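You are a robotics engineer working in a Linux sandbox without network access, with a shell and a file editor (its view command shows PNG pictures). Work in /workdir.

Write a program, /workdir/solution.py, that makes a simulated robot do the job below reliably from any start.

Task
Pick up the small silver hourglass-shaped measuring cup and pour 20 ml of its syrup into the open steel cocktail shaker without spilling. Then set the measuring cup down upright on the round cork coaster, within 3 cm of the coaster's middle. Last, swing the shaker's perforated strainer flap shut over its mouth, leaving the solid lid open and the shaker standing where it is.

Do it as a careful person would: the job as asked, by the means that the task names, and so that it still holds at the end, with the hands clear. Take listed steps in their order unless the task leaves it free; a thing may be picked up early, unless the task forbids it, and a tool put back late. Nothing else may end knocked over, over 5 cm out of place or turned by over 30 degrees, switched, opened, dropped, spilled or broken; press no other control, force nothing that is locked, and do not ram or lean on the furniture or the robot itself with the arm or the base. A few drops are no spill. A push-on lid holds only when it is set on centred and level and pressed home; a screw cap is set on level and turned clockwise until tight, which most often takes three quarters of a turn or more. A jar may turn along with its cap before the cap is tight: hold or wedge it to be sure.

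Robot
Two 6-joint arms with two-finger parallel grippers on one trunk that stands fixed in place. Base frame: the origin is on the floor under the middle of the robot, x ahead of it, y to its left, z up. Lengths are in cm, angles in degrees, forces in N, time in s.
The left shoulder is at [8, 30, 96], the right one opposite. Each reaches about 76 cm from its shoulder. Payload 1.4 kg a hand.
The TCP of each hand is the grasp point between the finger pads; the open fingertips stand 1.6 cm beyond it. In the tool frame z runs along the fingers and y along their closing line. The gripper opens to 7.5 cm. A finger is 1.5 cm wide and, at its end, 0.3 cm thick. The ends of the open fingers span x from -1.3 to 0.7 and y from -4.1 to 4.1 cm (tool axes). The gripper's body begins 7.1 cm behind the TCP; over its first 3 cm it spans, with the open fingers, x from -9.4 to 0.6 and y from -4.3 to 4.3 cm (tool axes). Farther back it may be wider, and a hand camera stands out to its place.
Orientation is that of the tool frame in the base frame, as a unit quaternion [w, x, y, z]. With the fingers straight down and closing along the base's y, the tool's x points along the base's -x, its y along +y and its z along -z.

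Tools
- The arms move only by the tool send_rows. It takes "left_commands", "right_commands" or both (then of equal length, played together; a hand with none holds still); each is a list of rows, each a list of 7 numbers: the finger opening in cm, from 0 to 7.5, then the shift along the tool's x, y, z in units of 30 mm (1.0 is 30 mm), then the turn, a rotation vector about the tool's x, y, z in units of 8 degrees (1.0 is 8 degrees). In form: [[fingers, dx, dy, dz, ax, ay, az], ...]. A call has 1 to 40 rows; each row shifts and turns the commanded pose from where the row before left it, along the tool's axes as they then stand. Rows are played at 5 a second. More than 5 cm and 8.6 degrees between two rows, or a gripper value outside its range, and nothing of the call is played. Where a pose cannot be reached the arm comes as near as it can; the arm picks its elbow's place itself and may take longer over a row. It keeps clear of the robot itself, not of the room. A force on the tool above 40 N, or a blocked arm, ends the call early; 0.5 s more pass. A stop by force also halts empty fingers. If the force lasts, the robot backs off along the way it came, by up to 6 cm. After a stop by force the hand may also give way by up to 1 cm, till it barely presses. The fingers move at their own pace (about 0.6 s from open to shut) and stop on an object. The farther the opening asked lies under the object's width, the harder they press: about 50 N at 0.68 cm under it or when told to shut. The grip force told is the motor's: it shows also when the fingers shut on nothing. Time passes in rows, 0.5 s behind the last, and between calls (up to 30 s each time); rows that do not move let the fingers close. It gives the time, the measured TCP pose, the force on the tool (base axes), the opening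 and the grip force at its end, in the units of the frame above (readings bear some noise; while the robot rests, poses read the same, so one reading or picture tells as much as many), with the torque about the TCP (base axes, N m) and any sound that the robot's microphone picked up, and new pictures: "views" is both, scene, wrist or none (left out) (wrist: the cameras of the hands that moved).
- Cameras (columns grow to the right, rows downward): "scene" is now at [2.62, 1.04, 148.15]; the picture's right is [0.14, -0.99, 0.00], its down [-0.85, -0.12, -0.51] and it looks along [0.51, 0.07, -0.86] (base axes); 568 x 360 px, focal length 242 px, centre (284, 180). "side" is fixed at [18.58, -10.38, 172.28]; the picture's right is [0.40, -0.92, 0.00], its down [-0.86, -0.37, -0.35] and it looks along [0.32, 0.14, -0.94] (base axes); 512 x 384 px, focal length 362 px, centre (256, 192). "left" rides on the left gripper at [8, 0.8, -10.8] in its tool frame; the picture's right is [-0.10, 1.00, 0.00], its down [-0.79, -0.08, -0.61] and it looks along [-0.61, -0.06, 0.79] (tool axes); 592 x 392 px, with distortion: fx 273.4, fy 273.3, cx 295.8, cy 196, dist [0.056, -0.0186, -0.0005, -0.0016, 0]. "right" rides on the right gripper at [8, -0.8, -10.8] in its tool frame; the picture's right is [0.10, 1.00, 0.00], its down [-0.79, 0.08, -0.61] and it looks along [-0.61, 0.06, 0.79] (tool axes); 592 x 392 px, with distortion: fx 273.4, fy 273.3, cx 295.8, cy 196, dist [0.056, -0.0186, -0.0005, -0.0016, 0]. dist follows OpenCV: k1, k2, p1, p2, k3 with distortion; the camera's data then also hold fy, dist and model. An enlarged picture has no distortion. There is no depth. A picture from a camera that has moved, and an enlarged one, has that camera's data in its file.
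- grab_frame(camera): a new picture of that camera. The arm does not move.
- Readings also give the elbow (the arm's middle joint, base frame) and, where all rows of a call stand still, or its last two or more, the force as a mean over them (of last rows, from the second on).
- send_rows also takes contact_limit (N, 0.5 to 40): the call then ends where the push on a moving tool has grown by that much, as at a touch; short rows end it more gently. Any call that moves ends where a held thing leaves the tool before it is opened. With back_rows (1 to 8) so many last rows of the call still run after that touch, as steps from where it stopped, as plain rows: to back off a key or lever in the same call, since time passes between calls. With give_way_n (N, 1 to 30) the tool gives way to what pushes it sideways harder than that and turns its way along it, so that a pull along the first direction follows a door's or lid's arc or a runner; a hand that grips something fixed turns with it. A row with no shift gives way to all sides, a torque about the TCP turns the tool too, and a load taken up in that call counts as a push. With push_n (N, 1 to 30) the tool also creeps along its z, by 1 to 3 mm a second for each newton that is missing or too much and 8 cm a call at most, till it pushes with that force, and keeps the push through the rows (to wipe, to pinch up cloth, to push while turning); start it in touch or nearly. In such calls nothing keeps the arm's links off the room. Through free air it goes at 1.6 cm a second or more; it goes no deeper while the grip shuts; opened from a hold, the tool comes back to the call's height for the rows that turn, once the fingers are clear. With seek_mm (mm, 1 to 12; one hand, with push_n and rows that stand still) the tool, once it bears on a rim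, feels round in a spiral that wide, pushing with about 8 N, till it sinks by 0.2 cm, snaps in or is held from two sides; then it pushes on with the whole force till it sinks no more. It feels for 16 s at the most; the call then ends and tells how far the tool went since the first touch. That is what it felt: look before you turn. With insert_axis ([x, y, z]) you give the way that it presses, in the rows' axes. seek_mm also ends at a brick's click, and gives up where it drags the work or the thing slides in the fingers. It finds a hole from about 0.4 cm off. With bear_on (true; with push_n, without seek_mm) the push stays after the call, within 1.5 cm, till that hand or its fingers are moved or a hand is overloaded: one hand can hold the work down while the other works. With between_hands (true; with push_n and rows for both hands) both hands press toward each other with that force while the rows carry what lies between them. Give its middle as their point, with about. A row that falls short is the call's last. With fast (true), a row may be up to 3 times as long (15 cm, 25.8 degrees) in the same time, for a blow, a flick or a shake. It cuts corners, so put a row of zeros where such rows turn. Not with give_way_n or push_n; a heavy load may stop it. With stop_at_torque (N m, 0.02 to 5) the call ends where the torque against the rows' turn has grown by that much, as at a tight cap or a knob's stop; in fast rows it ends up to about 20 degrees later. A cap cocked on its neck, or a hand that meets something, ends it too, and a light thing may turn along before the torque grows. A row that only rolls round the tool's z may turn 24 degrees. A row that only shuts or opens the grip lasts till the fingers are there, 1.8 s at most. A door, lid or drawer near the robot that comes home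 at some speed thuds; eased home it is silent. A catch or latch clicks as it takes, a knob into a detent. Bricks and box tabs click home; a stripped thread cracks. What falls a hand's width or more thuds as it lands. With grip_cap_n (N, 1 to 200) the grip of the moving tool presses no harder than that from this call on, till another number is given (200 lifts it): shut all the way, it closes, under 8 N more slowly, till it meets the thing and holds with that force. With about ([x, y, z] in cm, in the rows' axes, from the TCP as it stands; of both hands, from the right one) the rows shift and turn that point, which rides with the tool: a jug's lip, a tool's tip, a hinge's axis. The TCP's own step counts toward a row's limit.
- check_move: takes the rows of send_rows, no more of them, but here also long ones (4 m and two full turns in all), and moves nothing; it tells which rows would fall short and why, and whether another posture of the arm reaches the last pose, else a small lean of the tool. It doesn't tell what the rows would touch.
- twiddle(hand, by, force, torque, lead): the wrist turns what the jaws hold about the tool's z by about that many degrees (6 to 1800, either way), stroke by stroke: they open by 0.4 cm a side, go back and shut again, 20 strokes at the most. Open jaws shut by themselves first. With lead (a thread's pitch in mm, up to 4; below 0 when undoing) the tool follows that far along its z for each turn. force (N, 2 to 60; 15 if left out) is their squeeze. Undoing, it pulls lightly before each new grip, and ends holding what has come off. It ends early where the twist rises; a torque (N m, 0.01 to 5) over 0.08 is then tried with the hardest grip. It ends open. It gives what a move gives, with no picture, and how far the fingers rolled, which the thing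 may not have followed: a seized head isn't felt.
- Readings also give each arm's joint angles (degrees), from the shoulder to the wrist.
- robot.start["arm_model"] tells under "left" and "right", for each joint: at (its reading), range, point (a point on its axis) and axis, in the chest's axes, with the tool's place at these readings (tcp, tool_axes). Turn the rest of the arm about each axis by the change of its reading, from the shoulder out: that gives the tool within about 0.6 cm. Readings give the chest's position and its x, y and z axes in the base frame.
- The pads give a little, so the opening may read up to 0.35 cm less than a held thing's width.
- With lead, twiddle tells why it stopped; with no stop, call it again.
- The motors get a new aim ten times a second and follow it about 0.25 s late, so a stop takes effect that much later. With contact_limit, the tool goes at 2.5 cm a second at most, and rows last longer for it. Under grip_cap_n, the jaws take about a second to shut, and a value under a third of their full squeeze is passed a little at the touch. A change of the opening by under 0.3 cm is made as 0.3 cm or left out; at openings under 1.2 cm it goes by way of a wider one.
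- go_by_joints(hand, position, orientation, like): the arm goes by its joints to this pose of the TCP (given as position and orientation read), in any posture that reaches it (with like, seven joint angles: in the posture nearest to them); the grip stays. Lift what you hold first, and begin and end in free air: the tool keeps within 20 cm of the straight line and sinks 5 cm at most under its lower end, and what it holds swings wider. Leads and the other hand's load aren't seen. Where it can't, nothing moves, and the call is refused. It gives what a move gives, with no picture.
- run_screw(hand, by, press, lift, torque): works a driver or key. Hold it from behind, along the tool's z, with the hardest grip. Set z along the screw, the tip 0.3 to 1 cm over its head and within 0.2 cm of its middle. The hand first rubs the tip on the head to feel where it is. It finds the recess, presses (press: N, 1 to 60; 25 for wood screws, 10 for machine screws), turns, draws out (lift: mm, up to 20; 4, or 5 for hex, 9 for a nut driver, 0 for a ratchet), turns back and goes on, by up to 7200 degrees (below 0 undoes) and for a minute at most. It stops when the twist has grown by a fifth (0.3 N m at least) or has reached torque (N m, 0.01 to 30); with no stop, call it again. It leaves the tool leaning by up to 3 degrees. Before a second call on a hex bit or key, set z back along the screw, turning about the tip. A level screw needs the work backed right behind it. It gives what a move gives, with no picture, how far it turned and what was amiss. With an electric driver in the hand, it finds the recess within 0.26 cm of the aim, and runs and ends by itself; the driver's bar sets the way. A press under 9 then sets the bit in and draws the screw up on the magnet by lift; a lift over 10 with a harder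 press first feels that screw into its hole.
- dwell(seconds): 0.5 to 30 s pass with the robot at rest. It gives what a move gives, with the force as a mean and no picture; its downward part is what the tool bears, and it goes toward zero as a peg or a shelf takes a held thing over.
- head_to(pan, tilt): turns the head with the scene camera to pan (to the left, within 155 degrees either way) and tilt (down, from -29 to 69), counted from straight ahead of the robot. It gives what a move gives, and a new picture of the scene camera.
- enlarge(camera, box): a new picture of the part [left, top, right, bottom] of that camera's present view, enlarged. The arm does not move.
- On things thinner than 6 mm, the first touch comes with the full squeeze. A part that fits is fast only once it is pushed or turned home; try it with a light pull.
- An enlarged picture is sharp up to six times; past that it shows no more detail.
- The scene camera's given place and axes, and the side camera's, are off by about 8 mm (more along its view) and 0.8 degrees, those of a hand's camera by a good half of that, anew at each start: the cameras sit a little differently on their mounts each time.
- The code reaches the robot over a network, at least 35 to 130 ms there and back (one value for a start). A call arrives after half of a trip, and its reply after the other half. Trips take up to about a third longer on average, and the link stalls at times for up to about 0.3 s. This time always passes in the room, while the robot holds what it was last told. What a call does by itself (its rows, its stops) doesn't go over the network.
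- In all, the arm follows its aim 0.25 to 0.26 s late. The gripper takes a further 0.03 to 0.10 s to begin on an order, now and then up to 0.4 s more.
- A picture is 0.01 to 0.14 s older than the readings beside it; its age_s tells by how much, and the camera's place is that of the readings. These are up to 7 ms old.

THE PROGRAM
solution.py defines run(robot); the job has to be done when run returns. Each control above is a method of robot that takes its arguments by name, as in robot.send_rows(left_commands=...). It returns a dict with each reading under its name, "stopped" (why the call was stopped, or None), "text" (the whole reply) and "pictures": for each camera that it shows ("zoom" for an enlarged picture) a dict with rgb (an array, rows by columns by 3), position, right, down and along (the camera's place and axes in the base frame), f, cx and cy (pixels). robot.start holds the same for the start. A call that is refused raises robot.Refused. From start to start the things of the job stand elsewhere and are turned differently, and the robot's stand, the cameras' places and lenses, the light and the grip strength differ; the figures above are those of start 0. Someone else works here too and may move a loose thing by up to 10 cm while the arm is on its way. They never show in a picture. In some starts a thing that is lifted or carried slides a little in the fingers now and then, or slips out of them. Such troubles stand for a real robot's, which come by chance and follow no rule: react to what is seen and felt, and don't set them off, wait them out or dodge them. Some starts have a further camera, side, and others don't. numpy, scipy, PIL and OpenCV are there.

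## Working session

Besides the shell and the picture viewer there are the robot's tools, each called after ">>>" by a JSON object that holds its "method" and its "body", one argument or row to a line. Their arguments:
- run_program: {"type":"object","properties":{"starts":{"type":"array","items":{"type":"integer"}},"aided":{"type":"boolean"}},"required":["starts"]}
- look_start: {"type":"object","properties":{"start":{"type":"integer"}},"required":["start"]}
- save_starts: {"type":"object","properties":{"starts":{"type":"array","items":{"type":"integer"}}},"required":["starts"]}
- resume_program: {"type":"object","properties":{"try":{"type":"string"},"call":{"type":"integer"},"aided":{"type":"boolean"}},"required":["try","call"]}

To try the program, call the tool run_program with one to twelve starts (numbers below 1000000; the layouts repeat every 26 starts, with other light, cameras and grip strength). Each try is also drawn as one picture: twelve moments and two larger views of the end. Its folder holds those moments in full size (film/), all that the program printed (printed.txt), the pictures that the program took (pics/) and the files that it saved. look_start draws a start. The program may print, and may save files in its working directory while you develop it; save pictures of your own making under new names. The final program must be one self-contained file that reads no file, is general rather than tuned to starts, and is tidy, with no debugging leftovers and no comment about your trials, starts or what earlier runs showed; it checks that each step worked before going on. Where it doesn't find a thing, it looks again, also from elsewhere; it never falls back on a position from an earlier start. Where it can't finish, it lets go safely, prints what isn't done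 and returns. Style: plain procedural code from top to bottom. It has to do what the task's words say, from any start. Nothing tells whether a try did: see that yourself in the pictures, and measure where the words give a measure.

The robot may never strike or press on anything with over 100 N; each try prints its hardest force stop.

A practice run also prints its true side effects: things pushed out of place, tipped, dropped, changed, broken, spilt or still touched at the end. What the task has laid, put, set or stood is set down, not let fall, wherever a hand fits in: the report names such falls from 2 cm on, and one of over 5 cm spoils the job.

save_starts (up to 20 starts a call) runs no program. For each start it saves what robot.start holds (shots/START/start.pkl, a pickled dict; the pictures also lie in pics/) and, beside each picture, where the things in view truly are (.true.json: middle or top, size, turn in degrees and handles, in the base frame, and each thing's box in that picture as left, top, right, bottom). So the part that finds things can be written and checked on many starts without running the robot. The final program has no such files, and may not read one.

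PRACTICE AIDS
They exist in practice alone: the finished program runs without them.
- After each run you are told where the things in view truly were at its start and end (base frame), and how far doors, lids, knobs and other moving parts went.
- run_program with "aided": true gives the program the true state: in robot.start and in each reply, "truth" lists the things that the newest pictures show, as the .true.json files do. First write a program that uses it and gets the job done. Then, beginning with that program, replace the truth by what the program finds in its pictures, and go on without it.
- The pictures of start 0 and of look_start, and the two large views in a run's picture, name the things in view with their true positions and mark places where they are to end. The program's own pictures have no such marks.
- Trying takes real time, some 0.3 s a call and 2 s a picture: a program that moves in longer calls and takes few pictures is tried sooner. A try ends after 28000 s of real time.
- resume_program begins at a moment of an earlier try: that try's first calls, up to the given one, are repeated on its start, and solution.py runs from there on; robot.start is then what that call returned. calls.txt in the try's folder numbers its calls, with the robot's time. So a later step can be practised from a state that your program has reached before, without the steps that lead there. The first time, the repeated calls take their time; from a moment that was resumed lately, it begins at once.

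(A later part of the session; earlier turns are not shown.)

```bash
cd /workdir && ls && wc -l parts/*
```

```text
__pycache__
build.sh
cal_ref.txt
dbg.py
dev.py
e.py
e10.py
e11.py
e12.py
e13.py
e14.py
e15.py
e16.py
e17.py
e9.py
ecommon.py
ed.py
em.pkl
exp_common.py
final.sh
layouts.py
lib0.py
log.py
lv.py
mk.sh
mont.py
o1.txt
o2.txt
o3.txt
o4.txt
parts
parts_v1
parts_v2
parts_v3
parts_v4
parts_v5
parts_v6
pics
plan_test.py
pt2.py
q1.pkl
q2.pkl
runs
scenes.pkl
shaker.json
shfit.py
shots
sights.pkl
sm.py
solution.py
solution_030.py
solution_033.py
solution_037.py
solution_038.py
start0
summ.py
t1.py
t10.py
t11.py
t12.py
t13.py
t14.py
t15.py
t16.py
t17.py
t18.py
t19.py
t2.py
t20.py
t21.py
t22.py
t23.py
t24.py
t25.py
t26.py
t27.py
t28.py
t29.py
t3.py
t30-r.py
t30.py
t31.py
t32.py
t33.py
t34.py
t35.py
t36.py
t37.py
t38.py
t39.py
t4.py
t40.py
t41.py
t42.py
t43.py
t44.py
t45.py
t46.py
t47.py
t48.py
t49.py
t5.py
t50.py
t51.py
t52.py
t53.py
t54.py
t55.py
t56.py
t57.py
t58.py
t59.py
t6.py
t60.py
t61.py
t62.py
t63.py
t64.py
t65.py
t66.py
t67.py
t68.py
t69.py
t7.py
t70.py
t71.py
t72.py
t73.py
t74.py
t75.py
t76.py
t77.py
t78.py
t79.py
t8.py
t80.py
t81.py
t82.py
t83.py
tab.py
v
vis.py
x1.py
x2.py
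x3.py
x4.py
x5.py
x6.py
x7.py
x8.py
xg.py
   91 parts/00_head.py
   87 parts/10_geometry.py
  316 parts/20_vision.py
  125 parts/30_arm.py
  131 parts/40_model.py
  267 parts/50_survey.py
  245 parts/60_plan.py
  385 parts/70_job.py
 1647 total
```

```bash
cd /workdir && cat parts/00_head.py parts/10_geometry.py parts/30_arm.py
```

```text
"""Pour 20 ml from the measuring cup into the shaker, set the cup on the coaster, shut the strainer flap.

Lengths are in cm and angles in degrees. Poses are pairs (position, axes).
"""
from functools import partial

import cv2
import numpy as np
from scipy.ndimage import grey_erosion, map_coordinates, minimum_filter
from scipy.spatial.transform import Rotation

FORWARD, LEFT, UP = np.eye(3)
ORIGIN = np.zeros(3), np.eye(3)
SIDE = {"left": 1, "right": -1}
OTHER = {"left": "right", "right": "left"}
DOSE = 20.0

# The measuring cup: outer radius over height.
CUP_Z = [0.0, 3.35, 3.55, 8.8]
CUP_R = [1.86, 0.885, 0.885, 2.17]
CUP_HEIGHT = CUP_Z[-1]
# Two ways to hold it: the TCP in the cup's frame, the fingers' pitch and their opening on it. By the rim it can be taken
# anywhere. Round the waist it is held more safely, but the hand's camera then has to hang past the worktop's edge.
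RIM = (0.4, 0.0, 4.1), 37.0, 4.05
WAIST = (1.3, 0.0, 2.3), 20.0, 3.45
GRIP_FORCE = 45
LOST_WIDTH = 1.2
# The hand's way from a standing cup, as (back, up); the yaws that it may have there; the heights at which it may carry.
STAND_OFF = (0, 2.5), (4.5, 3.0), (9.0, 5.0)
YAWS = np.arange(-120, 121, 10)
LIFTS = np.arange(2.2, 28, 5)
CARRY_STEPS = np.array(list(np.ndindex(3, 3, 3, 3))) - 1
CARRY_EFFORT = 0.15 * np.linalg.norm(CARRY_STEPS * [1, 1, 1, 0.5], axis=1)
# The syrup in ml at levels in the cup, and how much of it the cup keeps at tilts.
LEVELS = [3.7, 4.5, 5.0, 5.5, 6.0, 6.5, 7.0, 7.5, 8.0, 8.5]
VOLUMES = [0.0, 2.3, 4.2, 6.6, 9.5, 12.9, 16.8, 21.4, 26.6, 32.5]
KEPT = [0.0, 1.2, 5.0, 9.7, 16.8]
KEPT_TILTS = [84, 76, 69, 60, 45]
POUR_TILTS = np.array([0.0, 18, 30, 42, 54, 66, 78])

# The shaker. Azimuths count from the strainer's hinge.
SHAKER_RADIUS = 3.4
SHAKER_HEIGHT = 15.8
HINGE_RADIUS = 4.2
HANDLE_AZIMUTH = 50.0
LID_AZIMUTH = 100.0
FLAP_OPEN = 102.0
# A flap's radius, its disc's and its tab's offset from the hinge, the tab's half width and where it begins.
STRAINER_SHAPE = 3.14, -0.24, 0.18, 0.8, 8.0
LID_SHAPE = 3.45, 0.17, 0.45, 1.03, 7.6
# The handle's blocks: outer radius, half width, lower and upper end.
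HANDLE_BLOCKS = (6.55, 2.0, -SHAKER_HEIGHT, -6.05), (6.05, 1.65, -6.05, -1.1)
# Where a fingertip may push the strainer: the distance from the hinge, the offset along it, and a cost for the risk of missing.
PUSH_SPOTS = np.array([(4.2, 0, 0), (5.8, 0, 0.02), (4.4, -1.6, 0.03), (4.4, 1.6, 0.03), (7.2, 0, 0.08),
                       (8.3, 0, 0.15), (8.6, -0.35, 0.3), (8.6, 0.35, 0.3)])

COASTER_RADIUS = 5.0
COASTER_HEIGHT = 0.6
TOP_HALF = (27.0, 23.0)
TOP_HEIGHT = 72.0
# For each thing: its origin's height over the top, the height and radius of a ball round it, and the least quality of a fit
# from afar and from close by.
THINGS = {"shaker": (SHAKER_HEIGHT, -3.0, 14.5, 0.4, 0.27), "cup": (0.0, 4.4, 7.0, 0.5, 0.42),
          "coaster": (COASTER_HEIGHT, 0.0, 7.5, 0.55, 0.5), "glass": (0.0, 3.0, 6.5, 0.53, 0.5)}
LOOK_ALIKE = {"cup": "glass", "glass": "cup"}
MOVED = 2.0

# The arms.
UPPER_ARM = 26.4
FOREARM = 25.23
LINK = 7.38
FOREARM_SLANT = 13.7
WRIST_TO_TCP = np.array([4.34, 0.0, 16.7])
ARM_RADIUS = 4.5
# The errors of the joints' readings go together so that they turn the tool but hardly shift it. These are the left arm's,
# for each degree by which its parked tool is turned about x, y and z.
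ERROR_PATTERN = np.array([(-0.46, -0.25, 0.24, -0.49, -0.9, -0.19), (0.03, 0.5, -0.81, 1.24, -0.35, 0.14),
                          (-0.15, -0.36, 0.44, -0.67, -0.27, -1.19)])
FINGER_EDGES = [
    (0.84, -3.97, 0.78, 0.82, -4.37, -1.37), (0.85, -4.44, -1.67, 0.86, -6.0, -5.42),
    (0.93, -5.88, -6.37, 0.91, -4.28, -6.35), (0.75, -3.66, 0.27, 0.84, -3.99, -5.72),
    (-1.99, -3.87, 0.23, -5.23, -3.93, -4.24), (0.56, -6.01, -6.41, -1.24, -6.02, -6.4),
    (0.11, -2.99, -7.17, 0.1, -0.29, -7.15), (0.85, 3.95, 0.78, 0.81, 4.38, -1.37),
    (0.83, 4.47, -1.65, 0.8, 6.04, -5.4), (0.81, 0.78, -6.51, 0.81, 4.07, -6.49),
    (0.77, 3.64, 0.27, 0.84, 3.99, -5.72), (-2.19, 3.83, 0.12, -4.31, 3.91, -2.86)]


class Trouble(Exception):
    """A step has not worked."""


# ---------------------------------------------------------------- geometry


def unit(v):
    return v / np.linalg.norm(v, axis=-1, keepdims=True)


def heading(azimuth):
    a = np.radians(azimuth)
    return np.array([np.cos(a), np.sin(a), 0.0])


def azimuth_of(v):
    return np.degrees(np.arctan2(v[1], v[0]))


def wrap(angle):
    return (angle + 180) % 360 - 180


def turn(vector):
    """Rotation matrix of a rotation vector in degrees."""
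    return cv2.Rodrigues(np.radians(np.asarray(vector, float)))[0]


def turn_between(R0, R1):
    """Rotation vector in degrees from R0 to R1, in R0's axes."""
    return Rotation.from_matrix(R0.T @ R1).as_rotvec(degrees=True)


def tool_axes(yaw, pitch, roll=0.0):
    """Tool frame whose fingers point to an azimuth and down by a pitch."""
    return turn(yaw * UP) @ turn([0, 90 + pitch, 0]) @ turn(roll * UP)


def angle_between(a, b):
    return np.degrees(np.arccos(np.clip(unit(a) @ unit(b), -1, 1)))


def leaning_to(axis):
    """Smallest rotation that takes the vertical to this axis."""
    v = np.cross(UP, axis)
    return turn(v / max(np.linalg.norm(v), 1e-9) * angle_between(UP, axis))


def stood_along(pose, axis):
    return pose[0], leaning_to(axis) @ leaning_to(pose[1][:, 2]).T @ pose[1]


def compose(a, b):
    """Poses are pairs (position, axes); b is given in a's frame."""
    return a[0] + a[1] @ b[0], a[1] @ b[1]


def inverse(a):
    return -a[1].T @ a[0], a[1].T


def placed(pose, points):
    return pose[0] + points @ pose[1].T


def shifted(pose, by):
    return pose[0] + by, pose[1]


def turned_about(pose, pivot, vector):
    """A pose turned about a point that is given in its own frame."""
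    R = turn(vector) @ pose[1]
    return placed(pose, pivot) - R @ pivot, R


def between(a, b, step, angle):
    """Evenly spaced poses after a, up to and including b."""
    w = turn_between(a[1], b[1])
    n = int(max(1, np.ceil(np.linalg.norm(b[0] - a[0]) / step), np.ceil(np.linalg.norm(w) / angle)))
    return [(a[0] + (b[0] - a[0]) * k / n, a[1] @ turn(w * k / n)) for k in range(1, n + 1)]


def grid(*axes):
    return np.stack(np.meshgrid(*axes, indexing="ij"), -1).reshape(-1, len(axes))


def span(half, step):
    return np.arange(-int(half / step), int(half / step) + 1) * step


# ---------------------------------------------------------------- moving


def read_pose(reply, hand):
    w, x, y, z = reply[hand + "_orientation"]
    return np.array(reply[hand + "_position"], float), Rotation.from_quat([x, y, z, w]).as_matrix()


def new_arm(robot, hand):
    """What is known of an arm. Its camera's true seat is taken from where the fingers show."""
    pose = read_pose(robot.start, hand)
    view = moved_camera(robot.start["pictures"][hand], inverse(pose))
    seat, quality = locate(dict(view), finger_outline(hand), ORIGIN, 1.6, 3.0, [0.3] * 3)
    return {"hand": hand, "aim": pose, "read": pose, "pose": pose, "lead": ORIGIN, "joint_errors": np.zeros(6),
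            "opening": 7.5, "width": 7.5, "cup": None, "way_back": [], "adrift": False,
            "view": view, "seat": inverse(seat) if quality > 0.45 else ORIGIN}


def joint_motions(hand, pose):
    """How the tool shifts and turns at a pose, for one degree of each joint."""
    wrist, knuckle, *_, elbow = posture(hand, pose[0][None], pose[1][None])[1][0]
    out, z = unit((wrist - shoulder_of(hand)) * [1, 1, 0]), pose[1][:, 2]
    left = np.cross(UP, out)
    axes = np.array([UP, left, left, left, unit(np.cross(left, z)), z])
    points = np.array([shoulder_of(hand), shoulder_of(hand) + 2 * out, elbow, knuckle, wrist, wrist])
    return np.vstack([np.radians(np.cross(axes, pose[0] - points)).T, axes.T])


def true_pose(arm, reading):
    error = joint_motions(arm["hand"], reading) @ arm["joint_errors"]
    return reading[0] + error[:3], turn(error[3:]) @ reading[1]


def reading_for(arm, pose):
    """What the arm reads when its tool is truly at a pose."""
    reading = pose
    for _ in range(3):
        error = joint_motions(arm["hand"], reading) @ arm["joint_errors"]
        reading = pose[0] - error[:3], turn(-error[3:]) @ pose[1]
    return reading


def rows_along(start, poses, opening):
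    rows = []
    for pose in poses:
        shift, twist = (pose[0] - start[0]) @ start[1], turn_between(start[1], pose[1])
        rows.append([float(v) for v in (opening, *(shift / 3), *(twist / 8))])
        start = pose
    return rows


def play(robot, arm, poses, **options):
    """Go through poses, one a row, and check that the arm got there."""
    hand = arm["hand"]
    for first in range(0, len(poses), 40):
        aim = poses[first:first + 40][-1]
        readings = [reading_for(arm, pose) for pose in poses[first:first + 40]]
        rows = rows_along(reading_for(arm, arm["aim"]), readings, arm["opening"])
        reply = robot.send_rows(**{hand + "_commands": rows}, **options)
        arm.update(aim=aim, read=read_pose(reply, hand), width=reply[hand + "_gripper_width"], joints=reply[hand + "_joint angles"])
        arm["pose"] = true_pose(arm, arm["read"])
        LOG("rows", hand, len(rows), reply, arm)
        stop, miss = reply["stopped"] or "", np.linalg.norm(arm["pose"][0] - aim[0])
        if stop or "out of reach" in reply["text"]:
            arm.update(aim=arm["pose"], lead=ORIGIN, adrift=True)
        stuck_by_friction = "blocked;" in stop and miss < 2.5 and np.linalg.norm(reply[hand + "_contact_force"]) < 8
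        if stop and not stuck_by_friction or miss > 4.5 or np.linalg.norm(turn_between(arm["pose"][1], aim[1])) > 9:
            raise Trouble(f"the {hand} arm didn't get through: {stop or 'it fell short'}")


def regain_aim(robot, arm):
    """After a stop or a pose out of reach, the arm's aim is known only roughly. In free air, set it anew."""
    hand, (position, axes) = arm["hand"], reading_for(arm, arm["aim"])
    x, y, z, w = Rotation.from_matrix(axes).as_quat().tolist()
    arm["adrift"] = False
    robot.go_by_joints(hand=hand, position=position.tolist(), orientation=[w, x, y, z], like=arm["joints"])
    play(robot, arm, [arm["aim"]])


def move(robot, arm, waypoints, step=2.0, angle=6.0, rest=1):
    """Go on straight lines through waypoints, with a gentle start and stop. The aim leads as last trimmed."""
    poses = [arm["aim"]]
    for p, R in waypoints:
        poses += between(poses[-1], (p + arm["lead"][0], arm["lead"][1] @ R), step / 4, angle / 4)
    marks, last = [0], len(poses) - 1
    while marks[-1] < last:
        marks.append(marks[-1] + min(4, len(marks), (last - marks[-1] + 2) // 2, last - marks[-1]))
    play(robot, arm, [poses[k] for k in marks[1:]] + poses[-1:] * rest)


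def trim(robot, arm, goal, within=0.25, angle=1.0):
    """Let the aim lead by as much as the soft joints leave the hand short of its goal."""
    for _ in range(4):
        miss, twist = goal[0] - arm["pose"][0], goal[1] @ turn_between(arm["pose"][1], goal[1])
        if np.linalg.norm(miss) < within and np.linalg.norm(twist) < angle:
            return
        lead = arm["lead"][0] + 0.8 * miss, turn_between(np.eye(3), arm["lead"][1]) + 0.8 * twist
        arm["lead"] = np.clip(lead[0], -1.8, 1.8), turn(np.clip(lead[1], -3, 3))
        move(robot, arm, [goal])


def go_to(robot, arm, goal, step=1.2, **exactness):
    move(robot, arm, [goal], step)
    trim(robot, arm, goal, **exactness)


def press_down(robot, arm, height, behind=0.55):
    """Sink in small steps till the hand stays so far behind its aim; that should be with the TCP near this height."""
    heights = [arm["pose"][0][2]]
    while heights[-1] > height - 2.0:
        play(robot, arm, [shifted(arm["aim"], -0.3 * UP)] * 2)
        heights.append(arm["pose"][0][2])
        lag = heights[-1] - arm["aim"][0][2]
        if len(heights) > 3 and heights[-4] - heights[-1] < 0.3 and lag > (behind if heights[-1] < height + 0.7 else 1.5):
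            LOG("pressed", np.array(heights) - height)
            return play(robot, arm, [shifted(arm["aim"], 0.7 * lag * UP)] * 2)
    raise Trouble("the hand found nothing to bear on")


def set_fingers(robot, arm, opening, rows=4, **options):
    if opening != arm["opening"]:
        arm["opening"] = opening
        play(robot, arm, [arm["aim"]] * rows, **options)
```

```bash
cd /workdir && cat parts/40_model.py parts/60_plan.py
```

```text
# ---------------------------------------------------------------- reach and clearance


def shoulder_of(hand):
    return np.array([6.0, 30.0 * SIDE[hand], 96.0])


def posture(hand, p, R, wrist_error=0.0):
    """For tool poses: the room left to the joints' limits (degrees) and points along the arm."""
    wrist = p - R @ WRIST_TO_TCP
    out = unit((wrist - shoulder_of(hand)) * [1, 1, 0])
    left = np.cross(UP, out)
    z = R[:, :, 2]
    link = np.arctan2((z * out).sum(1), z[:, 2]) % (2 * np.pi)
    swing = np.degrees(np.arcsin(np.clip((z * left).sum(1), -1, 1)))
    roll = np.degrees(np.arctan2((R[:, :, 0] * left).sum(1), (R[:, :, 1] * left).sum(1)))
    knuckle = wrist - LINK * (np.sin(link)[:, None] * out + np.cos(link)[:, None] * UP)
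    shoulder = shoulder_of(hand) + 2 * out
    far, high = ((knuckle - shoulder) * out).sum(1), (knuckle - shoulder)[:, 2]
    length = np.hypot(far, high)
    bend = np.arccos(np.clip((length ** 2 - UPPER_ARM ** 2 - FOREARM ** 2) / (2 * UPPER_ARM * FOREARM), -1, 1))
    lean = np.arctan2(far, high) - np.arctan2(FOREARM * np.sin(bend), UPPER_ARM + FOREARM * np.cos(bend))
    elbow = shoulder + UPPER_ARM * (np.sin(lean)[:, None] * out + np.cos(lean)[:, None] * UP)
    nod = np.degrees(link - lean - bend) - FOREARM_SLANT - wrist_error
    spare = np.min([7 * (UPPER_ARM + FOREARM - 0.3 - length), 150 - np.degrees(bend), 86 - np.abs(nod), 80 - np.abs(swing),
                    114 - np.abs(roll)], 0)
    joints = [wrist, knuckle] + [knuckle + (elbow - knuckle) * t for t in (0.25, 0.5, 0.75, 1.0)]
    return spare, np.stack(joints, 1)


def finger_points(width, step=1.5):
    """Points along the edges of both fingers, in the tool frame."""
    z = np.arange(1.5, -6.1, -step)
    thick = np.interp(z, [-6.0, -1.4, 1.5], [2.3, 0.62, 0.3])
    back = np.interp(z, [-6.0, -4.2, 0.2, 1.5], [-9.0, -5.2, -2.0, -1.3])
    edges = (0.8 + 0 * z, thick), ((back + 0.8) / 2, 0.8 * thick), (back, 0.2 + 0.25 * thick)
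    return np.vstack([np.stack([x, s * (width / 2 + y), z], 1) for s in (-1, 1) for x, y in edges])


def body_points():
    """Points on the hull of the gripper's body and its camera, in the tool frame."""
    body = grid([-9.4, -6.1, -2.7], [-4.3, -1.5, 1.5, 4.3], [-7.1, -10.1])
    underside = grid([0.8], np.linspace(-4.3, 4.3, 6), [-6.4, -8.3, -10.1])
    motor = grid([-7.0, -1.7], [-2.3, 2.3], [-13.0])
    stalk = [(x, 0, -12.3) for x in (1.0, 3.5, 6.0)]
    camera = grid([8.0, 10.6], [-2.0, 2.0], [-11.0, -13.8])
    return np.vstack([body, underside, motor, stalk, camera])


def cup_points(pose, heights=(0, 6.0, CUP_HEIGHT)):
    """Points on the hull of the measuring cup."""
    return placed(pose, np.vstack([ring(z * UP, np.interp(z, CUP_Z, CUP_R), 1.3)[0] for z in heights]))


def hand_points(width, cup=None):
    """The hull of a hand and of the cup that it may hold."""
    return np.vstack([finger_points(width), body_points()] + ([] if cup is None else [cup_points(cup)]))


def outside_both(a, b):
    """Distance from a solid, given the distances along two of its independent directions."""
    return np.hypot(np.maximum(a, 0), np.maximum(b, 0)) + np.minimum(np.maximum(a, b), 0)


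def outside_column(P, foot, radius, height):
    x, y, z = np.moveaxis(P - foot, -1, 0)
    return outside_both(np.hypot(x, y) - radius, np.abs(z - height / 2) - height / 2)


def outside_flap(Q, azimuth, opening, radius, dome):
    hinge, up, normal, axis = flap_frame(azimuth, opening)
    u, s, w = ((Q - hinge) @ direction for direction in (up, axis, normal))
    off_centre = np.hypot(u - HINGE_RADIUS, s)
    disc = outside_both(off_centre - radius, np.maximum(-0.3 - w, w - 0.3 - dome * np.maximum(1 - off_centre ** 2 / radius ** 2, 0)))
    tab = outside_both(outside_both(np.abs(u - 8.2) - 1.2, np.abs(s) - 1.0), np.abs(w - 0.3) - 0.2)
    return np.minimum(disc, tab)


def outside_things(P, scene, ignore):
    """Distance of points from the furniture, the wall and its switch, the robot's deck and the things.

    With the top ignored, only what reaches below it has to keep away from its edges.
    """
    u, v, z = np.moveaxis(placed(inverse(scene["top"]), P), -1, 0)
    Q, foot = placed(inverse(scene["shaker"]), P), -SHAKER_HEIGHT * UP
    off_edge = outside_both(np.abs(u) - TOP_HALF[0], np.abs(v) - TOP_HALF[1])
    gaps = [np.where(z < 0.3, off_edge, 99) if "top" in ignore else outside_both(off_edge, z), outside_both(off_edge - 4, z + 6),
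            27 - u, np.maximum(v + 22.5, 19 - u), np.maximum(v + 31, np.maximum(-27 - u, z - 15.5)),
            np.maximum(P[..., 0] - 16, P[..., 2] - 89), outside_flap(Q, LID_AZIMUTH, FLAP_OPEN, 3.5, 1.2)]
    if "tin" not in ignore:
        gaps.append(outside_column(Q, foot, SHAKER_RADIUS, SHAKER_HEIGHT))
        gaps.append(outside_column(Q, foot + 5 * heading(HANDLE_AZIMUTH), 2.1, SHAKER_HEIGHT - 0.8))
    if "strainer" not in ignore:
        gaps.append(outside_flap(Q, 0, scene["opening"], 3.2, 0))
    if "glass" in scene:
        gaps.append(outside_column(P, scene["glass"][0], 2.7, 6))
    if "cup" in scene and "cup" not in ignore:
        gaps.append(outside_column(P, scene["cup"][0], CUP_R[-1], CUP_HEIGHT))
    return np.min(gaps, 0)


def merit(hand, poses, scene, points, gaps, ignore=()):
    """For each tool pose: below 0 if it is out of reach or too close to something, up to 1 if it is comfortable.

    Gaps are the least and the wanted clearance. Poses like those at which the hand has had trouble count for less.
    """
    p, R = (np.array(x) for x in zip(*poses))
    spare, joints = posture(hand, p, R, scene.get(hand + " wrist error", 0.0))
    rating = np.minimum(spare / 15, 1)
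    near = np.flatnonzero(rating > -0.3)
    for part in np.array_split(near, len(near) // 500 + 1):
        P = p[part, None] + points @ R[part].transpose(0, 2, 1)
        off_robot = np.minimum(outside_column(P, parked(OTHER[hand])[0] - 2 * UP, 10, 32),
                               outside_column(P, shoulder_of(hand) - 10 * UP, 7, 17))
        gap = np.minimum(np.minimum(outside_things(P, scene, ignore), off_robot).min(1),
                         outside_things(joints[part], scene, ignore).min(1) - ARM_RADIUS)
        rating[part] = np.minimum(rating[part], (gap - gaps[0]) / (gaps[1] - gaps[0]))
    for where, (place, axes) in scene["mishaps"]:
        rating[(where == hand) & (rating > 0) & (np.linalg.norm(p - place, axis=1) < 8) & (R[:, :, 2] @ axes[:, 2] > 0.96)] /= 2
    return np.where(spare / 15 > -0.3, rating, rating - 5)


def cost_of(rating):
    return np.exp(-5 * np.maximum(rating, -3))


def parked(hand):
    """Out of the head's view, with the hand's camera toward the worktop."""
    return np.array([30.0, 35.0 * SIDE[hand], 96.0]), tool_axes(-40 * SIDE[hand], 55)


# ---------------------------------------------------------------- planning


def wanted_grip(way):
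    """The tool's pose in the cup's frame."""
    return np.array(way[0]), tool_axes(0, way[1])


def grip_of(cup):
    """The tool's pose in the cup's frame, from the cup's pose in the tool frame."""
    grip = inverse(cup)
    return compose((np.zeros(3), turn(-azimuth_of(grip[1][:, 2]) * UP)), grip)


def beside(foot, grip, yaw, back=0.0, up=0.0):
    """The tool's pose at a standing cup, drawn back and raised. To ease the wrist, it pitches down as it draws back."""
    return compose(foot, compose((np.zeros(3), turn(yaw * UP)), (grip[0] + [-back, 0, up], turn(back * LEFT) @ grip[1])))


def stand_ratings(hand, scene, place, grip):
    """The merit of taking or leaving the cup at a place, for each of the YAWS."""
    poses = [beside((place, np.eye(3)), grip, yaw, *offset) for yaw in YAWS for offset in ((0, 0), *STAND_OFF, (0, 7))]
    rating = merit(hand, poses, scene, hand_points(7.5), (1.2, 5.0), ("cup", "top")).reshape(len(YAWS), -1).min(1)
    return 0.9 * rating + 0.1 * np.convolve(np.maximum(rating, -1), np.ones(5) / 5, "same")


def plan_stand(hand, scene, place, grip):
    """The merit and the yaw of the best way to take or leave the cup at a place."""
    rating = stand_ratings(hand, scene, place, grip)
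    return rating.max(), YAWS[rating.argmax()]


def top_spots(scene):
    """Rows and columns of places on the worktop."""
    rows, columns = span(TOP_HALF[0] - 5, 3.5), span(TOP_HALF[1] - 5, 3.5)
    return placed(scene["top"], grid(rows, columns, [0.0])).reshape(len(rows), len(columns), 3)


def off_coaster(scene, spots):
    return np.linalg.norm(spots - scene["coaster"][0], axis=-1) > COASTER_RADIUS + 4


def in_the_open(scene, spots):
    """Which places on the worktop are away from the things and in the head's view."""
    to_head = unit(scene["view"]["position"] - spots)
    sightlines = np.array([spots + height * UP + distance * to_head for height, distance in grid([2, 8], np.arange(0, 30, 2))])
    shown = outside_things(sightlines, scene, ("top", "cup")).min(0) > 1.8
    return shown & (outside_things(spots + 3 * UP, scene, ("top", "cup")) > 5)


def nearest(spots, place):
    return np.unravel_index(np.linalg.norm(spots - place, axis=-1).argmin(), spots.shape[:-1])


def carry_costs(hand, scene, place):
    """The cost of carrying the cup by its rim to or from a place, for each of the top's spots, the LIFTS and the YAWS."""
    spots, grip = top_spots(scene), wanted_grip(RIM)
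    turned = [beside(ORIGIN, grip, yaw, 0, lift) for lift in LIFTS for yaw in YAWS]
    poses = [shifted(pose, spot) for spot in spots.reshape(-1, 3) for pose in turned]
    rating = merit(hand, poses, scene, hand_points(RIM[2], inverse(grip)), (1.5, 6.0), ("cup", "top"))
    toll = cost_of(rating).reshape(*spots.shape[:2], len(LIFTS), len(YAWS)) + 0.4 * np.arange(len(LIFTS))[:, None] ** 0.5
    total = np.full(toll.shape, np.inf)
    total[nearest(spots, place)][0] = 3 * cost_of(stand_ratings(hand, scene, place, grip))
    for _ in range(30):
        total = np.minimum(total, toll + grey_erosion(total, structure=-CARRY_EFFORT.reshape(3, 3, 3, 3), mode="nearest"))
    return total


def plan_carry(hand, scene, start, goal):
    """The cost and the stops, as (place, lift, yaw), of the best way to carry the cup by its rim, low over the top."""
    spots, total = top_spots(scene), carry_costs(hand, scene, goal)
    costs = total[nearest(spots, start)][0] + 3 * cost_of(stand_ratings(hand, scene, start, wanted_grip(RIM)))
    states = [(*nearest(spots, start), 0, costs.argmin())]
    while True:
        nearby = np.clip(states[-1] + CARRY_STEPS, 0, np.array(total.shape) - 1)
        onward = total[tuple(nearby.T)] + CARRY_EFFORT
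        if onward.min() >= total[states[-1]]:
            break
        states.append(tuple(nearby[onward.argmin()]))
    stops = [(spots[state[:2]], LIFTS[state[2]], YAWS[state[3]]) for state in states]
    return costs.min(), [(start, *stops[0][1:]), *stops[1:-1], (goal, *stops[-1][1:])]


def edge_spots(hand, scene, grip, place):
    """Costs, spots and yaws, the best first, for a hand to take or leave the cup by its waist, on its way from or to a place."""
    spots = top_spots(scene)
    carrying, options = {other: carry_costs(other, scene, place)[:, :, 0] for other in SIDE}, []
    for index in map(tuple, np.argwhere(off_coaster(scene, spots) & in_the_open(scene, spots))):
        rating, yaw = plan_stand(hand, scene, spots[index], grip)
        if rating > -0.1:
            onward = [carrying[other][index] + 3 * cost_of(stand_ratings(other, scene, spots[index], wanted_grip(RIM))) for other in SIDE]
            options.append((12 * cost_of(rating) + np.min(onward), spots[index], yaw))
    return sorted(options, key=lambda option: option[0])


def best_spot(options):
    if not options:
        raise Trouble("there is no room for the cup near the worktop's edge")
    LOG("edge", *min(options, key=lambda option: option[0]))
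    return min(options, key=lambda option: option[0])[1:]


def pouring(shaker, grip, yaw, side, short, tilt, height):
    """The tool's pose with the cup tipped toward one side of the hand. Its lip is over the shaker's mouth, short of the middle."""
    way = yaw + side
    R = turn(tilt * heading(way + 90)) @ turn(yaw * UP)
    lip = height * UP - 0.7 * heading(way) - (short + np.interp(tilt, POUR_TILTS[:3], [2.0, 0.5, 0.0])) * heading(yaw)
    foot = lip - R @ (CUP_R[-1] * heading(side) + CUP_HEIGHT * UP)
    return compose((shaker[0], leaning_to(shaker[1][:, 2])), compose((foot, R), grip))


def plan_pour(hand, scene, grip):
    """The merit of the best way to pour, low and to the side, as (yaw, side, short, heights at POUR_TILTS)."""
    facing = azimuth_of(scene["shaker"][0] - shoulder_of(hand))
    options = grid(facing + span(60, 10), [-120, -105, -90, -75, -60, 60, 75, 90, 105, 120], [0, 1.0])
    heights = np.arange(5.0, 18.1, 1.0)
    poses = [pouring(scene["shaker"], grip, *option, tilt, 0) for tilt in POUR_TILTS for option in options]
    poses = [shifted(pose, height * UP) for height in heights for pose in poses]
    rating = merit(hand, poses, scene, hand_points(WAIST[2], inverse(grip)), (1.0, 3.0), ("cup",))
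    rating = rating.reshape(len(heights), len(POUR_TILTS), len(options))
    rating[:, 1:] = np.minimum(rating[:, 1:], np.pad(rating, ((0, 1), (0, 0), (0, 0)), "edge")[1:, :-1])
    cost = cost_of(rating) + 0.02 * heights[:, None, None] * np.sign(POUR_TILTS - 1)[:, None]
    for t in range(len(POUR_TILTS) - 2, -1, -1):
        cost[:, t] += minimum_filter(cost[:, t + 1], (3, 1), mode="nearest")
    total = cost[:, 0] + 0.006 * np.abs(np.abs(options[:, 1]) - 90) + 0.25 * options[:, 2]
    h, k = np.unravel_index(total.argmin(), total.shape)
    steps = [h]
    for t in range(1, len(POUR_TILTS)):
        steps.append(min(np.clip(steps[-1] + np.array([0, -1, 1]), 0, len(heights) - 1), key=lambda h: cost[h, t, k]))
    return min(rating[h, t, k] for t, h in enumerate(steps)), (*options[k], heights[steps])


def plan_view(arm, scene, target, pitches, near):
    """A pose close to another, or pitched down from it, from which the hand's camera sees the target points well."""
    view = masked(moved_camera(arm["view"], arm["seat"]), ORIGIN, in_the_way(arm))
    rays = ray_of(view, grid([0.22, 0.5, 0.78], [0.17, 0.3, 0.45]) * size_of(view))
    spots = np.vstack([view["position"] + distance * rays for distance in (17, 21, 26, 32)])
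    across = heading(azimuth_of(near[1][:, 2]) + 90)
    axes = [turn(yaw * UP) @ turn(pitch * across) @ near[1] for yaw in span(60, 15) for pitch in pitches]
    poses = [(target.mean(0) - R @ spot, R) for R in axes for spot in spots]
    seen = np.array([placed(inverse(pose), target) for pose in poses])
    shown = in_view(view, seen, 25).mean(1)
    away = [np.linalg.norm(p - near[0]) + np.linalg.norm(turn_between(R, near[1])) / 4 for p, R in poses]
    rating = merit(arm["hand"], poses, scene, hand_points(arm["width"], arm["cup"]), (2.0, 6.0))
    k = (np.minimum(rating, 0.5 + 0.3 * rating) + 2 * np.minimum(rating, 0) + 1.5 * shown - 0.012 * np.array(away)).argmax()
    if rating[k] < 0:
        raise Trouble("the hand finds no place to look from")
    return poses[k]


def plan_clearing(hand, scene, pose):
    """A pose in free air, from which the shut fingers come straight to a pose near the shaker."""
    back = -pose[1][:, 2]
    ways = unit(grid([0, 0.5, 1], [0, 1], [-1, 0, 1])[3:] @ np.array([UP, back, unit(np.cross(UP, back))]))
    poses = [shifted(pose, way * distance) for way in ways for distance in (1.5, 3, 4.5, 6)]
    cost = cost_of(merit(hand, poses, scene, hand_points(0), (0.3, 3.5)))
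    return poses[4 * cost.reshape(-1, 4).sum(1).argmin() + 3]


def plan_route(arm, scene, goal):
    """The merit, the waypoints and the poses of a clear way from where the hand is to a goal. Tight ends are excused."""
    start, hand = arm["pose"], arm["hand"]

    def aside(pose, height, back):
        return shifted(pose, max(height - pose[0][2], 0) * UP - back * heading(azimuth_of(pose[0] - shoulder_of(hand))))

    routes = [[goal]]
    for height, first, second in grid([0, 88, 94, 100, 106], [0, 7, 14], [0, 7, 14]):
        routes.append([aside(start, height, first), aside(goal, height, second), goal])
    halfway = start[1] @ turn(turn_between(start[1], goal[1]) / 2)
    for hub in grid([34, 42], SIDE[hand] * np.array([-10, 2, 14, 26]), [96, 103, 110]):
        routes.append([aside(start, start[0][2] + 4, 0), (hub, halfway), aside(goal, goal[0][2] + 4, 0), goal])
    paths = [sum((between(a, b, 2.0, 9.0) for a, b in zip([start] + route, route)), []) for route in routes]
    rating = merit(hand, [start] + sum(paths, []), scene, hand_points(arm["width"], arm["cup"]), (1.2, 5.5))
    parts = np.split(rating[1:], np.cumsum([len(path) for path in paths])[:-1])
    for part in parts:
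        steps = np.arange(len(part))
        excuse = np.maximum(np.interp(steps, [2, 7], [-rating[0], 0]), np.interp(steps[::-1], [2, 7], [-part[-1], 0]))
        part[:] = np.maximum(part, np.minimum(part + excuse, 0))
    k = np.argmax([3 * part.min() - 0.1 * (1 - part).sum() - 0.02 * len(part) for part in parts])
    return parts[k].min(), routes[k], paths[k]


def pushing(shaker, R, spots, opening):
    """For shut fingers with axes R: the TCP places at which they touch the strainer from outside, at spots on it."""
    hinge, up, normal, axis = flap_frame(0, opening)
    origin, F = compose(shaker, (hinge, np.stack([up, axis, normal], 1)))
    tip = np.array([0.2, 0, 1.5])
    fingers = (finger_points(0, 0.4)[np.abs(finger_points(0, 0.4)[:, 2]) < 3.4] - tip) @ R.transpose(0, 2, 1) @ F
    u, s, w = np.moveaxis(fingers[:, None] + spots[:, None], -1, 0)
    on_tab = (np.abs(u - 8.2) < 1.3) & (np.abs(s) < 0.9)
    lift = np.where(on_tab, 0.25 - w, np.where(np.hypot(u - HINGE_RADIUS, s) < 3.2, -w, -9)).max(-1)
    return (origin + (spots + lift[..., None] * UP) @ F.T - (R @ tip)[:, None]).reshape(-1, 3), F[:, 2]


def push_costs(hand, scene, R, opening):
    """For each of the axes at each of the PUSH_SPOTS: the places and costs of touching the strainer, and of standing off it."""
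    axes, now = np.repeat(R, len(PUSH_SPOTS), 0), dict(scene, opening=opening)
    touching, normal = pushing(scene["shaker"], R, PUSH_SPOTS * [1, 1, 0], opening)
    hooking = axes[:, :, 2] @ normal
    slant = np.minimum((0.9 - hooking) / 0.7, (opening / 40 - 0.1 - hooking) / 0.5)
    places = touching, touching + 1.7 * unit(normal - np.maximum(hooking, 0)[:, None] * axes[:, :, 2])
    usable, costs = slant > -0.1, []
    for p in places:
        poses, rating = list(zip(p[usable], axes[usable])), np.full(len(p), -3.0)
        if poses:
            rating[usable] = np.minimum(merit(hand, poses, now, body_points(), (0.3, 2.8)),
                                        merit(hand, poses, now, finger_points(0), (0.3, 2.8), ("strainer", "tin")))
        usable = rating > -0.3
        costs.append(cost_of(np.minimum(rating, slant)) + np.tile(PUSH_SPOTS[:, 2], len(R)))
    return places, costs


def plan_push(hand, scene):
    """The cost and the poses of the best stroke toward shutting the strainer; the first and last stand off it.

    The hand may turn a little from stop to stop. The stroke ends early where starting afresh is easier than going on.
    """
    facing = azimuth_of(scene["shaker"][0] - shoulder_of(hand))
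    ranges = facing + span(60, 10), [7, 11, 16, 22, 29, 37, 46, 56, 67], span(75, 25)
    R = np.array([tool_axes(*angles) for angles in grid(*ranges)])
    shape = (*map(len, ranges), len(PUSH_SPOTS))
    stops = [push_costs(hand, scene, R, angle) for angle in np.linspace(scene["opening"], 0, int(scene["opening"] / 11) + 2)]
    touch, off = np.moveaxis(np.reshape([costs for _, costs in stops], (len(stops), 2, *shape)), 1, 0)
    changes = grid([-1, 0, 1], [-1, 0, 1], [-1, 0, 1], [0])
    effort = 0.05 * np.abs(changes).sum(1)
    going_on, ending = [np.full(shape, np.inf)], [touch[-1] + off[-1]]
    for k in range(len(stops) - 2, -1, -1):
        rest = np.minimum(going_on[0], ending[0])
        going_on.insert(0, touch[k] + grey_erosion(rest, structure=-effort.reshape(3, 3, 3, 1), mode="nearest"))
        ending.insert(0, touch[k] + off[k] + 1.0 + (off[k] + going_on[0]).min())
    total = off[0] + going_on[0]
    states = [np.unravel_index(total.argmin(), shape)]
    for k in range(1, len(stops)):
        nearby = np.clip(states[-1] + changes, 0, np.array(shape) - 1)
        states.append(tuple(nearby[(np.minimum(going_on[k], ending[k])[tuple(nearby.T)] + effort).argmin()]))
        if ending[k][states[-1]] < going_on[k][states[-1]]:
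            break
    picks = [np.ravel_multi_index(state, shape) for state in states]
    visits = [(0, 1)] + [(k, 0) for k in range(len(picks))] + [(len(picks) - 1, 1)]
    poses = [(stops[k][0][standing_off][picks[k]], R[picks[k] // len(PUSH_SPOTS)]) for k, standing_off in visits]
    global DBG; DBG=(np.array([-np.log(1e-9+stops[k][1][o][picks[k]]-PUSH_SPOTS[states[k][3],2])/5 for k,o in visits]),[''.join('%x'%x for x in s) for s in states])
    return total.min(), poses, scene["opening"] * (1 - (len(picks) - 1) / (len(stops) - 1))
```

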